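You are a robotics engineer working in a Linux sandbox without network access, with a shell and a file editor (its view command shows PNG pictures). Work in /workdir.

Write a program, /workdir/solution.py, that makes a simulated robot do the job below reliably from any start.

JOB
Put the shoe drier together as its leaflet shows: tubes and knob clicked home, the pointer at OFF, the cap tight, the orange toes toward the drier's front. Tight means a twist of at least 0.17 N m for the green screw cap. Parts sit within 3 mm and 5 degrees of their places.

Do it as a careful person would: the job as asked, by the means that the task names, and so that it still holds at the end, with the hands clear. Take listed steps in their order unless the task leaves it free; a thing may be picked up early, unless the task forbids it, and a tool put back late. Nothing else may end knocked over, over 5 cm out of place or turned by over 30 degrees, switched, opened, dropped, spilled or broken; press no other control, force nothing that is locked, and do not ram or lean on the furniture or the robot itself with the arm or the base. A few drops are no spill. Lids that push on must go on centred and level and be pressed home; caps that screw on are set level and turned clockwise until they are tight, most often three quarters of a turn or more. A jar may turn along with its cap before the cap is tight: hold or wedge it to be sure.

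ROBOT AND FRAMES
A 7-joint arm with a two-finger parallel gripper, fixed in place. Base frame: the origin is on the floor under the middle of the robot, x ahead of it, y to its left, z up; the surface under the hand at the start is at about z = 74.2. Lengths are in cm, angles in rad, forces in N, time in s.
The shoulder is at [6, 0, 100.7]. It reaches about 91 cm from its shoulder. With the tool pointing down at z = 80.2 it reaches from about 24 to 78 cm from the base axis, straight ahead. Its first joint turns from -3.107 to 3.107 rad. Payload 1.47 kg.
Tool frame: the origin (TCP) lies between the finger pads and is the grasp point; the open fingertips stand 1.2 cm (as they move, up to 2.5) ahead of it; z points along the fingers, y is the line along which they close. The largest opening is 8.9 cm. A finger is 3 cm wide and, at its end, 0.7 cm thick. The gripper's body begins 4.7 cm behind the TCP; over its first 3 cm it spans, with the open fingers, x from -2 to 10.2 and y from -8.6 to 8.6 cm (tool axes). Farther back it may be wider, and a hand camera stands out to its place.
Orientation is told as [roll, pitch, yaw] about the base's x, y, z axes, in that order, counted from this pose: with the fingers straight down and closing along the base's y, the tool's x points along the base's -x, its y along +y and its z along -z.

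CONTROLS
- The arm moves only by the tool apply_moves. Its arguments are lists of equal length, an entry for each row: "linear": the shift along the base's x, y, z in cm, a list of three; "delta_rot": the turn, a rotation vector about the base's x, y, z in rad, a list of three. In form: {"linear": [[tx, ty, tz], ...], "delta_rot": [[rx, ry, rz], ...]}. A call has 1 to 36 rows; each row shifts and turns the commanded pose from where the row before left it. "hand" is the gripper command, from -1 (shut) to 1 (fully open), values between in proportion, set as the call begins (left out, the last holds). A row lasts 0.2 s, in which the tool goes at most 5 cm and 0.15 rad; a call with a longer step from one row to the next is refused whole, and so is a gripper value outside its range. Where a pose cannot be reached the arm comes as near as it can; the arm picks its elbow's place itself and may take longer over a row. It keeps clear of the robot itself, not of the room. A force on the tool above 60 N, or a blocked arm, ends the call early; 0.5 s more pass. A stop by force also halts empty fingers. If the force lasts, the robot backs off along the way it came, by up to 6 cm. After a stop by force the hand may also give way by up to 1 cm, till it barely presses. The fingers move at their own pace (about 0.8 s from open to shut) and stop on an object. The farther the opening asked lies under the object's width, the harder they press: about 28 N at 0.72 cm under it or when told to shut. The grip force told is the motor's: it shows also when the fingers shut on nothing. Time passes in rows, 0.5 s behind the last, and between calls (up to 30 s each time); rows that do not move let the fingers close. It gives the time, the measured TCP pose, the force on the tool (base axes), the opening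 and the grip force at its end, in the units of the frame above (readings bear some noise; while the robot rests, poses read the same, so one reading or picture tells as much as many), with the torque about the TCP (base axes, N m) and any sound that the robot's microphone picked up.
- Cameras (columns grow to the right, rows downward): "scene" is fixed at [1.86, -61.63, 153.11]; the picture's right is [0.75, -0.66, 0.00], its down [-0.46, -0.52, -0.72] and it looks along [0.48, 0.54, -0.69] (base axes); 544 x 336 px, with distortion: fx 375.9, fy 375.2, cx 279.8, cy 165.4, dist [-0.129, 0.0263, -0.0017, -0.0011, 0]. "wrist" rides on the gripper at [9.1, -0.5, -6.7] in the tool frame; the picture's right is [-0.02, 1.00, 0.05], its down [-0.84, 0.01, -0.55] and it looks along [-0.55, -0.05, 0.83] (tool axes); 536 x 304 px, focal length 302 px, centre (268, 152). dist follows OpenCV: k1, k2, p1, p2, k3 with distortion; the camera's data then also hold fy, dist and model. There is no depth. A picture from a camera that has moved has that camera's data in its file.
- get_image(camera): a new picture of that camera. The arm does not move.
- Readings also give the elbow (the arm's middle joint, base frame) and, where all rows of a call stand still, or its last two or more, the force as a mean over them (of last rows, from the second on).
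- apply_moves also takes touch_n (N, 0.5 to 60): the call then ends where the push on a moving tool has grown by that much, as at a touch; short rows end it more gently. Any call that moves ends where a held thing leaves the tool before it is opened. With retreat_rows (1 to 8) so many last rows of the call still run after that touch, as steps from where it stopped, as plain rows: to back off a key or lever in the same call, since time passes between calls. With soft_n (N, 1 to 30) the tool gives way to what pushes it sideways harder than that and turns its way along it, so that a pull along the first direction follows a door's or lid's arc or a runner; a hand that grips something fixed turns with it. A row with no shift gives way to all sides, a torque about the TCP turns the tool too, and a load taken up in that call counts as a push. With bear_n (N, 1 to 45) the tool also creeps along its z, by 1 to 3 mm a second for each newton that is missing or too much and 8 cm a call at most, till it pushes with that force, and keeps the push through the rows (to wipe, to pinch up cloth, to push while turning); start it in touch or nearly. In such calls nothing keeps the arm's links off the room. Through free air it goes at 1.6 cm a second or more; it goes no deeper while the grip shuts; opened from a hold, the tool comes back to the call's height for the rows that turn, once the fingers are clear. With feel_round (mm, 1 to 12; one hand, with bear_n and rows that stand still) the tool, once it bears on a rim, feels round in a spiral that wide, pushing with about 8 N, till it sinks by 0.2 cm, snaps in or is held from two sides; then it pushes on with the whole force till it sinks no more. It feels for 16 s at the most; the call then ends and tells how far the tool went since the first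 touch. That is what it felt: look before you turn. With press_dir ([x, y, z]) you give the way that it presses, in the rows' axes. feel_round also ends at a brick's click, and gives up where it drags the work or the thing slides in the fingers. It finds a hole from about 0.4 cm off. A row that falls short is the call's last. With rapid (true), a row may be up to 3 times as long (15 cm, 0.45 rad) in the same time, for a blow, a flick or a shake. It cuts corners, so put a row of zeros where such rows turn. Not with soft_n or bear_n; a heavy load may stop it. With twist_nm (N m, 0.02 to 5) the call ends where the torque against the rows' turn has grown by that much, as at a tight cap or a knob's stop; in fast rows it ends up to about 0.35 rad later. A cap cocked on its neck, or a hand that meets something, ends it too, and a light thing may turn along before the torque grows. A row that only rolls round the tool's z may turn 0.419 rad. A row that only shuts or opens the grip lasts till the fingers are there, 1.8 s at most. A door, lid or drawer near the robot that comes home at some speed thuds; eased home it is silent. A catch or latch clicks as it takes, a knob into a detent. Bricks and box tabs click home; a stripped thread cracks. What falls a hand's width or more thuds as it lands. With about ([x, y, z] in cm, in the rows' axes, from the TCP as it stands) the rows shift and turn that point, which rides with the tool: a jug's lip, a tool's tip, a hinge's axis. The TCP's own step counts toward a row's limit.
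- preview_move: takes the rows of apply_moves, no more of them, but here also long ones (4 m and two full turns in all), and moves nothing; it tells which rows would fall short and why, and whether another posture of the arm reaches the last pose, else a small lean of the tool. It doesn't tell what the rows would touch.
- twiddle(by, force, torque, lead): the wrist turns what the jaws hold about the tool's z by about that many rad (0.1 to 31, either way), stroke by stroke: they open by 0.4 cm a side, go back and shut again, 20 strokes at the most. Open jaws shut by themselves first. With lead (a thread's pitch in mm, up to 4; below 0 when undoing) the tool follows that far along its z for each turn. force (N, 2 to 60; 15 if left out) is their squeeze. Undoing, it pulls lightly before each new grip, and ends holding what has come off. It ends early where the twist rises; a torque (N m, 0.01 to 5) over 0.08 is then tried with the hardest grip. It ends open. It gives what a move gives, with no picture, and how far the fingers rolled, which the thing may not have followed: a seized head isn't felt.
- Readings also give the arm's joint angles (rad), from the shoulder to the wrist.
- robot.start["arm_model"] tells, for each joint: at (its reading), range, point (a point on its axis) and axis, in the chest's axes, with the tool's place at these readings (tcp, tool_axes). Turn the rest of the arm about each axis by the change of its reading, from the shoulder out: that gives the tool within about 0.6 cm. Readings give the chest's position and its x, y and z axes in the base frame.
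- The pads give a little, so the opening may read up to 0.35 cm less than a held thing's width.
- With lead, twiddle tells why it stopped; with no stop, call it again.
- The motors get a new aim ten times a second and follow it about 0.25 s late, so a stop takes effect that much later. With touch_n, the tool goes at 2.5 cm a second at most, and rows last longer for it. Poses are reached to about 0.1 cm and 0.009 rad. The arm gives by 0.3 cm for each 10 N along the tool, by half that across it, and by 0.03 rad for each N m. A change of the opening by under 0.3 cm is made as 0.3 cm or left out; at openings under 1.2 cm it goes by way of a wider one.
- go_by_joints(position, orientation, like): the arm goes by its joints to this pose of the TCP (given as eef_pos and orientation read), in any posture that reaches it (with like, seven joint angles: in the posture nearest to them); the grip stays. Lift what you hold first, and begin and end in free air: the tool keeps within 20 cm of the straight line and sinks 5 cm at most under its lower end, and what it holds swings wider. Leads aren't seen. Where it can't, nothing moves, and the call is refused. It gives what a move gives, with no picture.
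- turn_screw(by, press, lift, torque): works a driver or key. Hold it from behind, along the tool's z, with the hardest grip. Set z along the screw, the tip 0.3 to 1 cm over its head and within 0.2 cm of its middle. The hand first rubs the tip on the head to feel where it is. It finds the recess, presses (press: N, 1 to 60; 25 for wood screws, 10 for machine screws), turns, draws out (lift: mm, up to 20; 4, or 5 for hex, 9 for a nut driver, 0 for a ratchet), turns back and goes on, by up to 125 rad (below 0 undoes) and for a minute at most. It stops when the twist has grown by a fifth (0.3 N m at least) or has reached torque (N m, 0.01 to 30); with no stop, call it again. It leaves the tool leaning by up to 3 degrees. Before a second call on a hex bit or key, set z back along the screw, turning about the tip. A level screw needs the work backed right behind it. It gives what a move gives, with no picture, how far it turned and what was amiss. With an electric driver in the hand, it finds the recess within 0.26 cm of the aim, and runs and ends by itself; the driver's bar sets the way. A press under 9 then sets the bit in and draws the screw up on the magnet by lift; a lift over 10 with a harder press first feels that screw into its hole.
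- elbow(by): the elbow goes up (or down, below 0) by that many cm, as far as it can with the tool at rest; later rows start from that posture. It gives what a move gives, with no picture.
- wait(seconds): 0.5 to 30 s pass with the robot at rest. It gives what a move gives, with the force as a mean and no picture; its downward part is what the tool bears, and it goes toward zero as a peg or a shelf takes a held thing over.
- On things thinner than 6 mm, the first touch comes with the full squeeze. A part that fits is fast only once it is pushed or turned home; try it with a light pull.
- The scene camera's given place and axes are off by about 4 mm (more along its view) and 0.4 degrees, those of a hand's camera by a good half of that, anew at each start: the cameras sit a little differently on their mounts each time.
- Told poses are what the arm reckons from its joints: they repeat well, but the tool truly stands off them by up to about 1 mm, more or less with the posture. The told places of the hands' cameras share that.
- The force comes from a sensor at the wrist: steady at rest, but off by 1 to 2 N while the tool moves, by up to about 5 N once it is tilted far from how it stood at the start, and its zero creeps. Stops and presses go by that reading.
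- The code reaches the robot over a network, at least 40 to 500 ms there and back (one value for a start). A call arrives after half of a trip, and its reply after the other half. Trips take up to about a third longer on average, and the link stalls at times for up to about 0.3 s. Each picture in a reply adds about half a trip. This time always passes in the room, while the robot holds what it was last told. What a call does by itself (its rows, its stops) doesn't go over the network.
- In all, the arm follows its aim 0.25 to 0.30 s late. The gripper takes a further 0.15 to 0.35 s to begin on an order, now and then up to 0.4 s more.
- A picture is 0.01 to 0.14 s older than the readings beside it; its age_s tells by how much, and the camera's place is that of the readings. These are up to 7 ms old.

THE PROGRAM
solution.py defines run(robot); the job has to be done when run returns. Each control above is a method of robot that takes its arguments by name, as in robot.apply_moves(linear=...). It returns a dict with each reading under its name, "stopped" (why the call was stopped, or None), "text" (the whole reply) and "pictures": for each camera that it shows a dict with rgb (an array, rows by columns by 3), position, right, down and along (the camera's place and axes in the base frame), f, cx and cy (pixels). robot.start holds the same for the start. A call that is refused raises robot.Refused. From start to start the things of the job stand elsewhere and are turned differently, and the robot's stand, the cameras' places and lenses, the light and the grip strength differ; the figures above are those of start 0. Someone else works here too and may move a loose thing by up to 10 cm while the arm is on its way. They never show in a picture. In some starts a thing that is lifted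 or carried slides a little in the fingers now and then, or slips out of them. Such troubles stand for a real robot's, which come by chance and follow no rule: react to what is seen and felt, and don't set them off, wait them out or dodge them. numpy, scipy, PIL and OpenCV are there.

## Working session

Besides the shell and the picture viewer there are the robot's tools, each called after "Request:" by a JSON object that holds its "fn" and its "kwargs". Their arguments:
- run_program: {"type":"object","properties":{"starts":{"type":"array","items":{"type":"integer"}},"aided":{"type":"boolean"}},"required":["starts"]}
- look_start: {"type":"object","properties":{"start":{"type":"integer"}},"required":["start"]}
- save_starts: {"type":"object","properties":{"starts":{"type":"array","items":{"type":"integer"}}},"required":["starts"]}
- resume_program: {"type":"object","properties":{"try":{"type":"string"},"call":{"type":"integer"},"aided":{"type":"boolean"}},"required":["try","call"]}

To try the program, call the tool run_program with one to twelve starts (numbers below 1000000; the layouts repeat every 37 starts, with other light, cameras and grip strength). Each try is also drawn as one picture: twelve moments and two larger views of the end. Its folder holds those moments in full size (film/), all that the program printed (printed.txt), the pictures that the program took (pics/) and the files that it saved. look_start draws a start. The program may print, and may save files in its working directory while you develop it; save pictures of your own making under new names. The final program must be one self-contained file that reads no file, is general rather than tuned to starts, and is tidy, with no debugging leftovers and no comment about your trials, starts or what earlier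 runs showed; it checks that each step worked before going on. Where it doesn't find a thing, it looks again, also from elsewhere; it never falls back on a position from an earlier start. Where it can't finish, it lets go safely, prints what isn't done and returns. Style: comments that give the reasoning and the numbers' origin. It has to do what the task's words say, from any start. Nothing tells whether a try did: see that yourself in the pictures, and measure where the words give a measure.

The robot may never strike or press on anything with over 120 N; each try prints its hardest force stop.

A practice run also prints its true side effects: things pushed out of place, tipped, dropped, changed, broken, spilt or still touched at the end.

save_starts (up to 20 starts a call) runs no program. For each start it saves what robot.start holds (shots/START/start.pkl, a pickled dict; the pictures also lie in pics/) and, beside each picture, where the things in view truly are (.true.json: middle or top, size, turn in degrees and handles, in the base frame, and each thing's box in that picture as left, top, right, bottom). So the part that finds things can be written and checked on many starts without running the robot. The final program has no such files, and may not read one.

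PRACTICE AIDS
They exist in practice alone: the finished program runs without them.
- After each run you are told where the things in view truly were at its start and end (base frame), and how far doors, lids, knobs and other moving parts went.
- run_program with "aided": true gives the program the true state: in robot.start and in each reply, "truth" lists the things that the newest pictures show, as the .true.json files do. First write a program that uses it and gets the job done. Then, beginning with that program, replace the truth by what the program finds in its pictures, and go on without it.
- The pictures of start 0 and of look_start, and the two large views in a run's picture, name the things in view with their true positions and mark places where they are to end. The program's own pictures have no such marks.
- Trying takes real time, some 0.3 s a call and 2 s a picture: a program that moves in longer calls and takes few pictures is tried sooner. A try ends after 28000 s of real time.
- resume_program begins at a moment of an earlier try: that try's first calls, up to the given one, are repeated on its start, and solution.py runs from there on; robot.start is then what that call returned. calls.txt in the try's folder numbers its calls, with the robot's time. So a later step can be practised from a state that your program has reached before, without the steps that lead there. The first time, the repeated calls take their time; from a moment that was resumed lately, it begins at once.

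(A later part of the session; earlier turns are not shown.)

Request:
{"fn": "run_program", "kwargs": {"starts": [193,194,195,196,197,198,199,200,201,202,203,204]}}

```text
start 193: the program ran to its end; ended at 715 s after 459 calls; force stops 0; side effects: none; picture: runs/045_start193/film.png
truly, at the start (base frame, cm): shoe drier base middle [42.4, 47.7, 78.1], turned -25.0 degrees; orange shoe nozzle middle [7.4, 68.0, 78.8], turned 42.0 degrees; blue glove nozzle middle [24.0, 38.0, 78.6], turned -126.0 degrees; orange shoe nozzle middle [35.3, 30.9, 78.8], turned -174.0 degrees; blue glove nozzle middle [62.5, 43.8, 78.6], turned 146.0 degrees; air filter middle [47.7, 19.8, 78.4], turned 134.0 degrees; cedar scent block middle [18.3, 35.7, 76.3], turned -33.0 degrees; long air tube middle [20.1, 70.6, 82.5], turned 141.0 degrees; short air tube middle [61.0, 32.6, 79.9], turned -47.0 degrees; long air tube middle [68.3, 25.1, 82.5], turned -46.0 degrees; short air tube middle [28.3, 64.0, 79.9], turned 142.0 degrees; green screw cap middle [14.9, 48.6, 77.9], turned 149.0 degrees; black timer knob middle [55.1, 14.5, 77.4], turned -4.0 degrees; packing insert middle [57.7, 22.2, 75.4], turned -46.0 degrees
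truly, at the end (base frame, cm): shoe drier base middle [42.3, 47.6, 78.1], turned -24.0 degrees; orange shoe nozzle middle [38.1, 52.7, 95.6], turned -24.0 degrees; blue glove nozzle middle [32.2, 48.7, 90.1], turned -24.0 degrees; orange shoe nozzle middle [48.9, 47.9, 95.6], turned -24.0 degrees; blue glove nozzle middle [49.8, 40.8, 90.1], turned 155.0 degrees; air filter middle [44.1, 51.4, 79.7], turned 156.0 degrees; long air tube middle [49.4, 49.0, 85.5], turned -24.0 degrees; short air tube middle [49.8, 40.8, 82.9], turned 156.0 degrees; long air tube middle [38.7, 53.8, 85.5], turned -24.0 degrees; short air tube middle [32.2, 48.7, 82.9], turned -24.0 degrees; green screw cap middle [38.2, 45.8, 82.2], turned -38.0 degrees; black timer knob middle [43.7, 43.3, 81.6], turned -26.0 degrees; shoe drier leaflet middle [55.4, 70.5, 87.6], turned -44.0 degrees; packing insert middle [18.1, 59.8, 75.4], turned -39.0 degrees
truly, parts that move: card box left lid wing turns from 90 (shut) to 0 (open) degrees: 0 at the start, 0 to 0 on the way, 0 at the end; card box left back ear turns from 90 (shut) to 0 (open) degrees: 0 at the start, 0 to 0 on the way, 0 at the end; card box lid flap turns from 90 (shut) to 0 (open) degrees: 0 at the start, 0 to 0 on the way, 0 at the end
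The shoe drier is put together.

start 194: the program ran to its end; ended at 877 s after 457 calls; force stops 0; side effects: none; picture: runs/045_start194/film.png
truly, at the start (base frame, cm): shoe drier base middle [51.5, -4.5, 76.8], turned -103.0 degrees; orange shoe nozzle middle [71.9, 19.3, 77.5], turned 156.0 degrees; blue glove nozzle middle [52.8, 39.6, 77.3], turned 142.0 degrees; orange shoe nozzle middle [36.9, 1.3, 77.5], turned -28.0 degrees; blue glove nozzle middle [37.7, -44.6, 77.3], turned -126.0 degrees; air filter middle [33.7, -25.1, 77.1], turned 84.0 degrees; cedar scent block middle [31.8, 32.4, 75.0], turned 139.0 degrees; long air tube middle [51.0, -37.6, 81.3], turned -96.0 degrees; short air tube middle [56.7, 15.3, 78.7], turned 78.0 degrees; long air tube middle [58.8, 25.6, 81.3], turned -102.0 degrees; short air tube middle [52.2, -27.1, 78.7], turned -99.0 degrees; green screw cap middle [36.5, 21.2, 76.6], turned -143.0 degrees; black timer knob middle [32.5, -37.0, 76.1], turned -19.0 degrees; packing insert middle [48.3, 22.5, 74.1], turned -102.0 degrees
truly, at the end (base frame, cm): shoe drier base middle [51.5, -4.5, 76.8], turned -103.0 degrees; orange shoe nozzle middle [55.7, 0.6, 94.4], turned -103.0 degrees; blue glove nozzle middle [50.6, 5.7, 88.9], turned -103.0 degrees; orange shoe nozzle middle [53.0, -10.9, 94.4], turned -103.0 degrees; blue glove nozzle middle [46.2, -13.2, 88.9], turned -103.0 degrees; air filter middle [55.6, -5.5, 78.4], turned 77.0 degrees; long air tube middle [54.3, -11.2, 84.3], turned -104.0 degrees; short air tube middle [46.2, -13.2, 81.6], turned 77.0 degrees; long air tube middle [57.0, 0.3, 84.3], turned -103.0 degrees; short air tube middle [50.6, 5.6, 81.6], turned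 -104.0 degrees; green screw cap middle [48.9, -0.8, 80.9], turned -30.0 degrees; black timer knob middle [47.5, -6.7, 80.4], turned -103.0 degrees
truly, parts that move: card box lid flap turns from 90 (shut) to 0 (open) degrees: 0 at the start, 0 to 0 on the way, 0 at the end; card box left lid wing turns from 90 (shut) to 0 (open) degrees: 0 at the start, 0 to 0 on the way, 0 at the end; card box left back ear turns from 90 (shut) to 0 (open) degrees: 0 at the start, 0 to 0 on the way, 0 at the end
The shoe drier is put together.

start 195: the program ran to its end; ended at 754 s after 449 calls; force stops 0; side effects: none; picture: runs/045_start195/film.png
truly, at the start (base frame, cm): shoe drier base middle [40.3, 46.1, 78.6], turned -71.0 degrees; orange shoe nozzle middle [32.9, 29.4, 79.3], turned -22.0 degrees; blue glove nozzle middle [7.1, 39.6, 79.1], turned -33.0 degrees; orange shoe nozzle middle [27.8, 21.7, 79.3], turned 80.0 degrees; blue glove nozzle middle [62.7, 38.9, 79.1], turned 67.0 degrees; air filter middle [6.0, 61.4, 78.9], turned 124.0 degrees; cedar scent block middle [16.6, 32.5, 76.8], turned 167.0 degrees; long air tube middle [59.8, 28.4, 83.0], turned 126.0 degrees; short air tube middle [65.9, 20.0, 80.4], turned 126.0 degrees; long air tube middle [27.1, 63.0, 83.0], turned 124.0 degrees; short air tube middle [21.3, 71.6, 80.4], turned 124.0 degrees; green screw cap middle [50.9, 7.1, 78.4], turned -71.0 degrees; black timer knob middle [13.5, 51.1, 77.9], turned -91.0 degrees; packing insert middle [16.2, 62.0, 75.9], turned -56.0 degrees; packing insert middle [55.2, 18.5, 75.9], turned -54.0 degrees
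truly, at the end (base frame, cm): shoe drier base middle [40.2, 46.1, 78.6], turned -70.0 degrees; orange shoe nozzle middle [41.0, 52.6, 96.0], turned -70.0 degrees; blue glove nozzle middle [34.1, 54.1, 90.5], turned 110.0 degrees; orange shoe nozzle middle [44.9, 41.6, 96.0], turned -70.0 degrees; blue glove nozzle middle [40.5, 36.0, 90.5], turned 109.0 degrees; air filter middle [44.2, 47.5, 80.2], turned 110.0 degrees; long air tube middle [46.1, 42.0, 85.9], turned 110.0 degrees; short air tube middle [34.1, 54.0, 83.3], turned 110.0 degrees; long air tube middle [42.2, 53.0, 85.9], turned 110.0 degrees; short air tube middle [40.5, 36.0, 83.3], turned 109.0 degrees; green screw cap middle [36.1, 47.8, 82.6], turned -129.0 degrees; black timer knob middle [38.1, 42.1, 82.1], turned -70.0 degrees; shoe drier leaflet middle [57.9, 67.1, 88.2], turned -49.0 degrees
truly, parts that move: card box lid flap turns from 90 (shut) to 0 (open) degrees: 0 at the start, 0 to 0 on the way, 0 at the end; card box left lid wing turns from 90 (shut) to 0 (open) degrees: 0 at the start, 0 to 0 on the way, 0 at the end; card box left back ear turns from 90 (shut) to 0 (open) degrees: 0 at the start, 0 to 0 on the way, 0 at the end
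The shoe drier is put together.

start 196: the program ran to its end; ended at 700 s after 446 calls; force stops 0; side effects: none; picture: runs/045_start196/film.png
truly, at the start (base frame, cm): shoe drier base middle [52.7, 3.0, 78.4], turned -95.0 degrees; orange shoe nozzle middle [38.6, 11.6, 79.1], turned -37.0 degrees; blue glove nozzle middle [67.3, 3.3, 78.8], turned 77.0 degrees; orange shoe nozzle middle [23.4, -26.0, 79.1], turned -51.0 degrees; blue glove nozzle middle [33.4, 2.0, 78.8], turned 7.0 degrees; air filter middle [39.4, -18.2, 78.7], turned 79.0 degrees; cedar scent block middle [27.5, 11.3, 76.4], turned 11.0 degrees; long air tube middle [55.5, 26.2, 82.9], turned 84.0 degrees; short air tube middle [56.2, -32.4, 80.2], turned -99.0 degrees; long air tube middle [58.2, -21.8, 82.9], turned 79.0 degrees; short air tube middle [56.6, 36.9, 80.2], turned -98.0 degrees; green screw cap middle [36.5, 30.5, 78.2], turned 157.0 degrees; black timer knob middle [37.2, -25.9, 77.6], turned -25.0 degrees; packing insert middle [47.4, -25.3, 75.6], turned -101.0 degrees
truly, at the end (base frame, cm): shoe drier base middle [52.6, 3.0, 78.4], turned -94.0 degrees; orange shoe nozzle middle [56.0, 8.8, 96.4], turned -95.0 degrees; blue glove nozzle middle [48.6, -6.6, 90.7], turned -94.0 degrees; orange shoe nozzle middle [55.1, -3.2, 96.4], turned -95.0 degrees; blue glove nozzle middle [50.0, 13.2, 90.7], turned 86.0 degrees; air filter middle [56.9, 2.7, 80.0], turned 86.0 degrees; long air tube middle [56.5, -3.3, 86.0], turned 86.0 degrees; short air tube middle [50.0, 13.2, 83.3], turned 86.0 degrees; long air tube middle [57.3, 8.8, 86.0], turned 86.0 degrees; short air tube middle [48.6, -6.7, 83.3], turned 86.0 degrees; green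 screw cap middle [49.3, 6.4, 82.5], turned -22.0 degrees; black timer knob middle [48.9, 0.1, 82.0], turned -94.0 degrees
truly, parts that move: card box left lid wing turns from 90 (shut) to 0 (open) degrees: 0 at the start, 0 to 0 on the way, 0 at the end; card box lid flap turns from 90 (shut) to 0 (open) degrees: 0 at the start, 0 to 0 on the way, 0 at the end; card box lid turns from 90 (shut) to 0 (open) degrees: 0 at the start, 0 to 0 on the way, 0 at the end
The shoe drier is put together.

start 197: the program ran to its end; ended at 855 s after 474 calls; force stops 0; side effects: none; picture: runs/045_start197/film.png
truly, at the start (base frame, cm): shoe drier base middle [42.2, 46.3, 78.4], turned -44.0 degrees; orange shoe nozzle middle [29.9, 29.4, 79.1], turned 79.0 degrees; blue glove nozzle middle [38.2, 32.8, 78.8], turned 176.0 degrees; orange shoe nozzle middle [68.7, 16.3, 79.1], turned -121.0 degrees; blue glove nozzle middle [66.5, 36.5, 78.8], turned 150.0 degrees; air filter middle [27.8, 63.8, 78.7], turned -42.0 degrees; cedar scent block middle [11.6, 74.4, 76.6], turned 171.0 degrees; long air tube middle [53.4, 10.9, 82.7], turned -45.0 degrees; short air tube middle [46.2, 18.2, 80.2], turned -45.0 degrees; long air tube middle [8.1, 57.1, 82.7], turned 138.0 degrees; short air tube middle [15.8, 50.3, 80.2], turned 138.0 degrees; green screw cap middle [60.4, 31.0, 78.2], turned 108.0 degrees; black timer knob middle [18.5, 69.1, 77.7], turned 118.0 degrees
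truly, at the end (base frame, cm): shoe drier base middle [42.1, 46.2, 78.4], turned -44.0 degrees; orange shoe nozzle middle [48.2, 44.3, 95.5], turned -44.0 degrees; blue glove nozzle middle [46.8, 37.5, 90.1], turned 136.0 degrees; orange shoe nozzle middle [39.9, 52.2, 95.5], turned -44.0 degrees; blue glove nozzle middle [33.1, 50.5, 90.1], turned -44.0 degrees; air filter middle [44.9, 49.2, 79.9], turned 137.0 degrees; long air tube middle [49.1, 45.2, 85.6], turned -44.0 degrees; short air tube middle [33.1, 50.5, 83.1], turned -44.0 degrees; long air tube middle [40.8, 53.1, 85.6], turned 136.0 degrees; short air tube middle [46.8, 37.5, 83.1], turned 136.0 degrees; green screw cap middle [37.7, 45.9, 82.4], turned -149.0 degrees; black timer knob middle [42.0, 41.8, 81.9], turned -43.0 degrees
truly, parts that move: card box lid flap turns from 90 (shut) to 0 (open) degrees: 0 at the start, 0 to 0 on the way, 0 at the end; card box left lid wing turns from 90 (shut) to 0 (open) degrees: 0 at the start, 0 to 0 on the way, 0 at the end; card box left back ear turns from 90 (shut) to 0 (open) degrees: 0 at the start, 0 to 0 on the way, 0 at the end; card box lid turns from 90 (shut) to 0 (open) degrees: 0 at the start, 0 to 0 on the way, 0 at the end
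The shoe drier is put together.

start 198: the program ran to its end; ended at 677 s after 439 calls; force stops 0; side effects: none; picture: runs/045_start198/film.png
truly, at the start (base frame, cm): shoe drier base middle [39.8, 42.1, 78.4], turned -26.0 degrees; orange shoe nozzle middle [24.0, 73.2, 79.1], turned 36.0 degrees; blue glove nozzle middle [6.1, 37.0, 78.8], turned -87.0 degrees; orange shoe nozzle middle [51.1, 18.3, 79.9], turned -22.0 degrees; blue glove nozzle middle [73.7, 31.9, 78.8], turned -90.0 degrees; air filter middle [48.1, 10.8, 78.6], turned 158.0 degrees; cedar scent block middle [16.6, 33.9, 76.5], turned 130.0 degrees; long air tube middle [64.6, 23.9, 82.8], turned -23.0 degrees; short air tube middle [23.7, 59.1, 80.2], turned 142.0 degrees; long air tube middle [55.0, 27.8, 82.8], turned 158.0 degrees; short air tube middle [15.5, 65.5, 80.2], turned -37.0 degrees; green screw cap middle [12.4, 41.9, 78.2], turned 152.0 degrees; black timer knob middle [56.9, 5.5, 77.7], turned 145.0 degrees; air freshener can middle [30.5, 22.6, 85.4], turned -48.0 degrees; packing insert middle [56.2, 17.0, 75.7], turned -22.0 degrees
truly, at the end (base frame, cm): shoe drier base middle [39.7, 42.1, 78.4], turned -25.0 degrees; orange shoe nozzle middle [46.2, 42.1, 95.7], turned -26.0 degrees; blue glove nozzle middle [29.7, 43.3, 90.3], turned -26.0 degrees; orange shoe nozzle middle [35.6, 47.2, 95.7], turned -25.0 degrees; blue glove nozzle middle [47.0, 35.1, 90.3], turned -26.0 degrees; air filter middle [41.5, 45.8, 79.9], turned 155.0 degrees; long air tube middle [46.7, 43.3, 85.7], turned -26.0 degrees; short air tube middle [47.0, 35.1, 83.1], turned -26.0 degrees; long air tube middle [36.2, 48.3, 85.7], turned 155.0 degrees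; short air tube middle [29.7, 43.4, 83.1], turned -25.0 degrees; green screw cap middle [35.5, 40.4, 82.4], turned 70.0 degrees; black timer knob middle [41.0, 37.8, 81.8], turned -25.0 degrees; air freshener can middle [30.5, 22.6, 85.4], turned -48.0 degrees
truly, parts that move: card box left lid wing turns from 90 (shut) to 0 (open) degrees: 0 at the start, 0 to 0 on the way, 0 at the end; card box left back ear turns from 90 (shut) to 0 (open) degrees: 0 at the start, 0 to 0 on the way, 0 at the end; card box lid flap turns from 90 (shut) to 0 (open) degrees: 0 at the start, 0 to 0 on the way, 0 at the end; card box lid turns from 90 (shut) to 0 (open) degrees: 0 at the start, 0 to 0 on the way, 0 at the end
The shoe drier is put together.

start 199: the program ran to its end; ended at 788 s after 477 calls; force stops 0; side effects: none; picture: runs/045_start199/film.png
truly, at the start (base frame, cm): shoe drier base middle [54.8, 0.8, 78.0], turned -80.0 degrees; orange shoe nozzle middle [53.9, 48.1, 78.8], turned -68.0 degrees; blue glove nozzle middle [62.7, 47.6, 78.5], turned -5.0 degrees; orange shoe nozzle middle [41.1, 2.1, 78.8], turned -31.0 degrees; blue glove nozzle middle [67.2, -21.0, 78.5], turned -152.0 degrees; air filter middle [57.3, 25.6, 78.3], turned -91.0 degrees; cedar scent block middle [40.6, 45.9, 76.1], turned -113.0 degrees; long air tube middle [37.0, -31.4, 82.6], turned -92.0 degrees; short air tube middle [38.2, 25.8, 79.9], turned -90.0 degrees; long air tube middle [37.3, -20.6, 82.6], turned -92.0 degrees; short air tube middle [38.3, 36.6, 79.9], turned -91.0 degrees; green screw cap middle [57.6, -20.1, 77.8], turned 106.0 degrees; black timer knob middle [58.0, 34.9, 77.3], turned -71.0 degrees; packing insert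 middle [47.1, -26.3, 75.2], turned 88.0 degrees
truly, at the end (base frame, cm): shoe drier base middle [54.8, 0.8, 78.0], turned -80.0 degrees; orange shoe nozzle middle [56.7, 7.3, 96.0], turned -80.0 degrees; blue glove nozzle middle [53.3, -9.5, 90.4], turned -80.0 degrees; orange shoe nozzle middle [58.7, -4.6, 96.0], turned -80.0 degrees; blue glove nozzle middle [49.9, 10.0, 90.4], turned -80.0 degrees; air filter middle [59.0, 1.5, 79.6], turned -81.0 degrees; long air tube middle [60.1, -4.4, 85.6], turned -80.0 degrees; short air tube middle [53.3, -9.5, 82.9], turned 100.0 degrees; long air tube middle [58.0, 7.5, 85.6], turned -80.0 degrees; short air tube middle [49.9, 10.0, 82.9], turned -80.0 degrees; green screw cap middle [50.8, 3.3, 82.2], turned -107.0 degrees; black timer knob middle [51.9, -2.9, 81.6], turned -80.0 degrees
truly, parts that move: card box left lid wing turns from 90 (shut) to 0 (open) degrees: 0 at the start, 0 to 0 on the way, 0 at the end; card box left back ear turns from 90 (shut) to 0 (open) degrees: 0 at the start, 0 to 0 on the way, 0 at the end; card box lid turns from 90 (shut) to 0 (open) degrees: 0 at the start, 0 to 0 on the way, 0 at the end; card box lid flap turns from 90 (shut) to 0 (open) degrees: 0 at the start, 0 to 0 on the way, 0 at the end
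The shoe drier is put together.

start 200: the program ran to its end; ended at 647 s after 432 calls; force stops 0; side effects: none; picture: runs/045_start200/film.png
truly, at the start (base frame, cm): shoe drier base middle [52.2, 16.8, 77.4], turned -97.0 degrees; orange shoe nozzle middle [33.0, 56.5, 78.1], turned -41.0 degrees; blue glove nozzle middle [60.6, 53.4, 77.8], turned 46.0 degrees; orange shoe nozzle middle [35.0, 8.5, 78.1], turned -177.0 degrees; blue glove nozzle middle [31.8, 0.7, 77.8], turned -52.0 degrees; air filter middle [40.2, -8.2, 77.7], turned 101.0 degrees; cedar scent block middle [38.2, 21.2, 75.8], turned 27.0 degrees; long air tube middle [45.7, 45.2, 81.5], turned 103.0 degrees; short air tube middle [58.5, -14.3, 79.1], turned -78.0 degrees; long air tube middle [47.8, 36.0, 81.5], turned 102.0 degrees; short air tube middle [56.7, -5.0, 79.1], turned -79.0 degrees; green screw cap middle [29.4, 31.6, 77.3], turned 69.0 degrees; black timer knob middle [42.4, -15.4, 76.8], turned -80.0 degrees; packing insert middle [38.3, 38.7, 75.0], turned -77.0 degrees
truly, at the end (base frame, cm): shoe drier base middle [52.1, 16.8, 77.4], turned -96.0 degrees; orange shoe nozzle middle [54.1, 11.2, 93.3], turned -96.0 degrees; blue glove nozzle middle [48.4, 8.4, 88.3], turned -97.0 degrees; orange shoe nozzle middle [55.3, 21.8, 93.3], turned -96.0 degrees; blue glove nozzle middle [50.3, 25.8, 88.3], turned 83.0 degrees; air filter middle [55.9, 16.4, 78.8], turned 84.0 degrees; long air tube middle [55.3, 11.1, 84.1], turned 83.0 degrees; short air tube middle [48.3, 8.4, 81.8], turned -96.0 degrees; long air tube middle [56.5, 21.7, 84.1], turned 84.0 degrees; short air tube middle [50.2, 25.8, 81.8], turned -96.0 degrees; green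 screw cap middle [49.4, 19.9, 81.1], turned -134.0 degrees; black timer knob middle [48.8, 14.4, 80.6], turned -96.0 degrees; shoe drier leaflet middle [76.5, 19.8, 87.3], turned -81.0 degrees; packing insert middle [38.3, 38.7, 75.0], turned -77.0 degrees
truly, parts that move: card box lid flap turns from 90 (shut) to 0 (open) degrees: 0 at the start, 0 to 0 on the way, 0 at the end; card box left lid wing turns from 90 (shut) to 0 (open) degrees: 0 at the start, 0 to 0 on the way, 0 at the end; card box lid turns from 90 (shut) to 0 (open) degrees: 0 at the start, 0 to 0 on the way, 0 at the end
The shoe drier is put together.

start 201: the program ran to its end; ended at 781 s after 501 calls; force stops 0; side effects: none; picture: runs/045_start201/film.png
truly, at the start (base frame, cm): shoe drier base middle [49.6, 5.7, 77.0], turned 77.0 degrees; orange shoe nozzle middle [73.3, 30.9, 77.7], turned -32.0 degrees; blue glove nozzle middle [31.4, 21.3, 77.4], turned 79.0 degrees; orange shoe nozzle middle [36.1, 1.8, 77.7], turned -180.0 degrees; blue glove nozzle middle [26.8, -21.1, 77.4], turned 160.0 degrees; air filter middle [41.9, -16.7, 77.3], turned 69.0 degrees; cedar scent block middle [75.5, 42.2, 75.1], turned 92.0 degrees; long air tube middle [58.8, 39.5, 81.4], turned 94.0 degrees; short air tube middle [59.6, 29.0, 78.8], turned -87.0 degrees; long air tube middle [59.4, -23.4, 81.4], turned 69.0 degrees; short air tube middle [55.6, -33.2, 78.8], turned 69.0 degrees; green screw cap middle [43.1, 25.9, 76.8], turned 152.0 degrees; black timer knob middle [36.8, -28.8, 76.3], turned -179.0 degrees; packing insert middle [48.4, -24.8, 74.3], turned -111.0 degrees; laundry detergent middle [33.4, -50.1, 87.5], turned 70.0 degrees
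truly, at the end (base frame, cm): shoe drier base middle [49.6, 5.7, 77.0], turned 77.0 degrees; orange shoe nozzle middle [45.4, 0.6, 94.6], turned 77.0 degrees; blue glove nozzle middle [50.5, -4.4, 89.1], turned -103.0 degrees; orange shoe nozzle middle [48.1, 12.2, 94.6], turned 77.0 degrees; blue glove nozzle middle [54.9, 14.5, 89.1], turned -104.0 degrees; air filter middle [45.5, 6.7, 78.5], turned 77.0 degrees; long air tube middle [44.1, 0.9, 84.4], turned 77.0 degrees; short air tube middle [54.9, 14.5, 81.8], turned 77.0 degrees; long air tube middle [46.8, 12.5, 84.4], turned 77.0 degrees; short air tube middle [50.5, -4.4, 81.8], turned 77.0 degrees; green screw cap middle [52.2, 2.0, 81.1], turned 36.0 degrees; black timer knob middle [53.6, 8.0, 80.5], turned 77.0 degrees
truly, parts that move: card box left lid wing turns from 90 (shut) to 0 (open) degrees: 0 at the start, 0 to 0 on the way, 0 at the end; card box lid flap turns from 90 (shut) to 0 (open) degrees: 0 at the start, 0 to 0 on the way, 0 at the end
The shoe drier is put together.

start 202: the program ran to its end; ended at 967 s after 548 calls; force stops 0; side effects: none; picture: runs/045_start202/film.png
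truly, at the start (base frame, cm): shoe drier base middle [41.0, 42.3, 78.1], turned -56.0 degrees; orange shoe nozzle middle [0.7, 65.7, 78.8], turned -137.0 degrees; blue glove nozzle middle [30.7, 72.0, 78.6], turned 104.0 degrees; orange shoe nozzle middle [33.4, 25.0, 78.8], turned 67.0 degrees; blue glove nozzle middle [62.1, 36.6, 78.6], turned -49.0 degrees; air filter middle [45.5, 12.3, 78.4], turned 130.0 degrees; cedar scent block middle [2.9, 43.8, 76.3], turned -66.0 degrees; long air tube middle [18.6, 68.4, 82.6], turned 139.0 degrees; short air tube middle [26.7, 61.5, 80.0], turned 139.0 degrees; long air tube middle [59.9, 24.3, 82.6], turned 130.0 degrees; short air tube middle [66.7, 16.1, 80.0], turned 127.0 degrees; green screw cap middle [12.1, 46.5, 77.9], turned -47.0 degrees; black timer knob middle [50.1, 3.5, 77.4], turned 100.0 degrees; packing insert middle [16.3, 57.6, 75.4], turned -41.0 degrees; shoe drier leaflet middle [58.4, 62.9, 87.6], turned -37.0 degrees
truly, at the end (base frame, cm): shoe drier base middle [40.9, 42.3, 78.1], turned -56.0 degrees; orange shoe nozzle middle [46.7, 39.0, 95.8], turned -56.0 degrees; blue glove nozzle middle [43.7, 32.5, 90.3], turned 124.0 degrees; orange shoe nozzle middle [40.1, 48.9, 95.8], turned -56.0 degrees; blue glove nozzle middle [32.9, 48.7, 90.3], turned 124.0 degrees; air filter middle [44.5, 44.7, 79.7], turned 124.0 degrees; long air tube middle [47.8, 39.8, 85.6], turned -56.0 degrees; short air tube middle [43.7, 32.5, 82.9], turned 123.0 degrees; long air tube middle [41.2, 49.6, 85.6], turned -56.0 degrees; short air tube middle [32.9, 48.7, 82.9], turned -56.0 degrees; green screw cap middle [36.4, 43.0, 82.2], turned 68.0 degrees; black timer knob middle [39.8, 37.9, 81.7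], turned -57.0 degrees
truly, parts that move: card box lid flap turns from 90 (shut) to 0 (open) degrees: 0 at the start, 0 to 0 on the way, 0 at the end; card box left lid wing turns from 90 (shut) to 0 (open) degrees: 0 at the start, 0 to 0 on the way, 0 at the end; card box left back ear turns from 90 (shut) to 0 (open) degrees: 0 at the start, 0 to 0 on the way, 0 at the end
knob: the part slipped out of the fingers
knob: it is no longer where it was seen
The shoe drier is put together.

start 203: the program ran to its end; ended at 730 s after 440 calls; force stops 0; side effects: none; picture: runs/045_start203/film.png
truly, at the start (base frame, cm): shoe drier base middle [48.0, 14.6, 76.8], turned -111.0 degrees; orange shoe nozzle middle [27.7, 13.3, 77.4], turned 10.0 degrees; blue glove nozzle middle [60.7, 32.2, 77.2], turned 121.0 degrees; orange shoe nozzle middle [64.9, -17.1, 77.4], turned 155.0 degrees; blue glove nozzle middle [24.6, -8.8, 77.2], turned 169.0 degrees; air filter middle [35.9, -4.2, 77.1], turned 85.0 degrees; cedar scent block middle [36.0, 21.6, 75.1], turned -175.0 degrees; long air tube middle [44.1, 50.5, 80.9], turned 100.0 degrees; short air tube middle [52.1, -15.2, 78.5], turned -93.0 degrees; long air tube middle [45.8, 41.0, 80.9], turned 99.0 degrees; short air tube middle [52.9, -5.6, 78.5], turned -95.0 degrees; green screw cap middle [29.0, 39.2, 76.6], turned -23.0 degrees; black timer knob middle [35.8, -11.8, 76.1], turned -151.0 degrees; packing insert middle [43.7, -9.6, 74.3], turned -95.0 degrees; card box lid flap middle [64.3, -30.0, 73.5], turned to 0.0 degrees (shut 90.0, open 0.0); card box left lid wing middle [54.6, -40.2, 73.5], turned to 0.0 degrees (shut 90.0, open 0.0)
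truly, at the end (base frame, cm): shoe drier base middle [48.0, 14.6, 76.8], turned -111.0 degrees; orange shoe nozzle middle [48.6, 8.7, 92.9], turned -111.0 degrees; blue glove nozzle middle [48.5, 24.0, 87.8], turned -111.0 degrees; orange shoe nozzle middle [52.5, 18.7, 92.9], turned -111.0 degrees; blue glove nozzle middle [42.2, 7.4, 87.8], turned 68.0 degrees; air filter middle [51.6, 13.2, 78.2], turned 69.0 degrees; long air tube middle [49.7, 8.2, 83.6], turned 69.0 degrees; short air tube middle [48.5, 23.9, 81.2], turned 69.0 degrees; long air tube middle [53.6, 18.3, 83.6], turned 69.0 degrees; short air tube middle [42.2, 7.4, 81.2], turned -111.0 degrees; green screw cap middle [46.2, 18.3, 80.5], turned -137.0 degrees; black timer knob middle [44.2, 13.1, 80.0], turned -111.0 degrees
truly, parts that move: card box lid flap turns from 90 (shut) to 0 (open) degrees: 0 at the start, 0 to 0 on the way, 0 at the end; card box left lid wing turns from 90 (shut) to 0 (open) degrees: 0 at the start, 0 to 0 on the way, 0 at the end; card box lid turns from 90 (shut) to 0 (open) degrees: 0 at the start, 0 to 0 on the way, 0 at the end
The shoe drier is put together.

start 204: the program ran to its end; ended at 820 s after 440 calls; force stops 0; side effects: none; picture: runs/045_start204/film.png
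truly, at the start (base frame, cm): shoe drier base middle [33.2, 45.4, 76.5], turned -139.0 degrees; orange shoe nozzle middle [20.7, 75.1, 77.1], turned 48.0 degrees; blue glove nozzle middle [18.7, 50.4, 76.9], turned 97.0 degrees; orange shoe nozzle middle [22.4, 32.9, 77.1], turned -19.0 degrees; blue glove nozzle middle [52.4, 47.0, 76.9], turned -108.0 degrees; air filter middle [45.3, 19.7, 76.7], turned 139.0 degrees; cedar scent block middle [1.9, 44.2, 74.8], turned -46.0 degrees; long air tube middle [14.1, 69.1, 80.4], turned -26.0 degrees; short air tube middle [5.8, 73.1, 78.1], turned -26.0 degrees; long air tube middle [55.8, 32.3, 80.4], turned 140.0 degrees; short air tube middle [62.9, 26.3, 78.1], turned 140.0 degrees; green screw cap middle [5.3, 53.5, 76.3], turned -48.0 degrees; black timer knob middle [52.3, 11.8, 75.8], turned 18.0 degrees; packing insert middle [53.9, 22.8, 74.1], turned -40.0 degrees; air freshener can middle [66.5, 45.8, 83.9], turned 52.0 degrees
truly, at the end (base frame, cm): shoe drier base middle [33.1, 45.4, 76.5], turned -139.0 degrees; orange shoe nozzle middle [38.7, 46.9, 91.9], turned -138.0 degrees; blue glove nozzle middle [24.8, 41.9, 87.0], turned -139.0 degrees; orange shoe nozzle middle [30.9, 40.0, 91.9], turned -138.0 degrees; blue glove nozzle middle [37.7, 53.1, 87.0], turned -139.0 degrees; air filter middle [35.5, 42.6, 77.8], turned -139.0 degrees; long air tube middle [31.6, 39.2, 83.0], turned 41.0 degrees; short air tube middle [24.8, 41.8, 80.7], turned -139.0 degrees; long air tube middle [39.4, 46.0, 83.0], turned -139.0 degrees; short air tube middle [37.7, 53.1, 80.7], turned -139.0 degrees; green screw cap middle [33.1, 49.4, 80.0], turned 99.0 degrees; black timer knob middle [29.1, 45.8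, 79.6], turned -139.0 degrees
truly, parts that move: card box left lid wing turns from 90 (shut) to 0 (open) degrees: 0 at the start, 0 to 0 on the way, 0 at the end; card box left back ear turns from 90 (shut) to 0 (open) degrees: 0 at the start, 0 to 0 on the way, 0 at the end; card box lid flap turns from 90 (shut) to 0 (open) degrees: 0 at the start, 0 to 0 on the way, 0 at the end
The shoe drier is put together.
```

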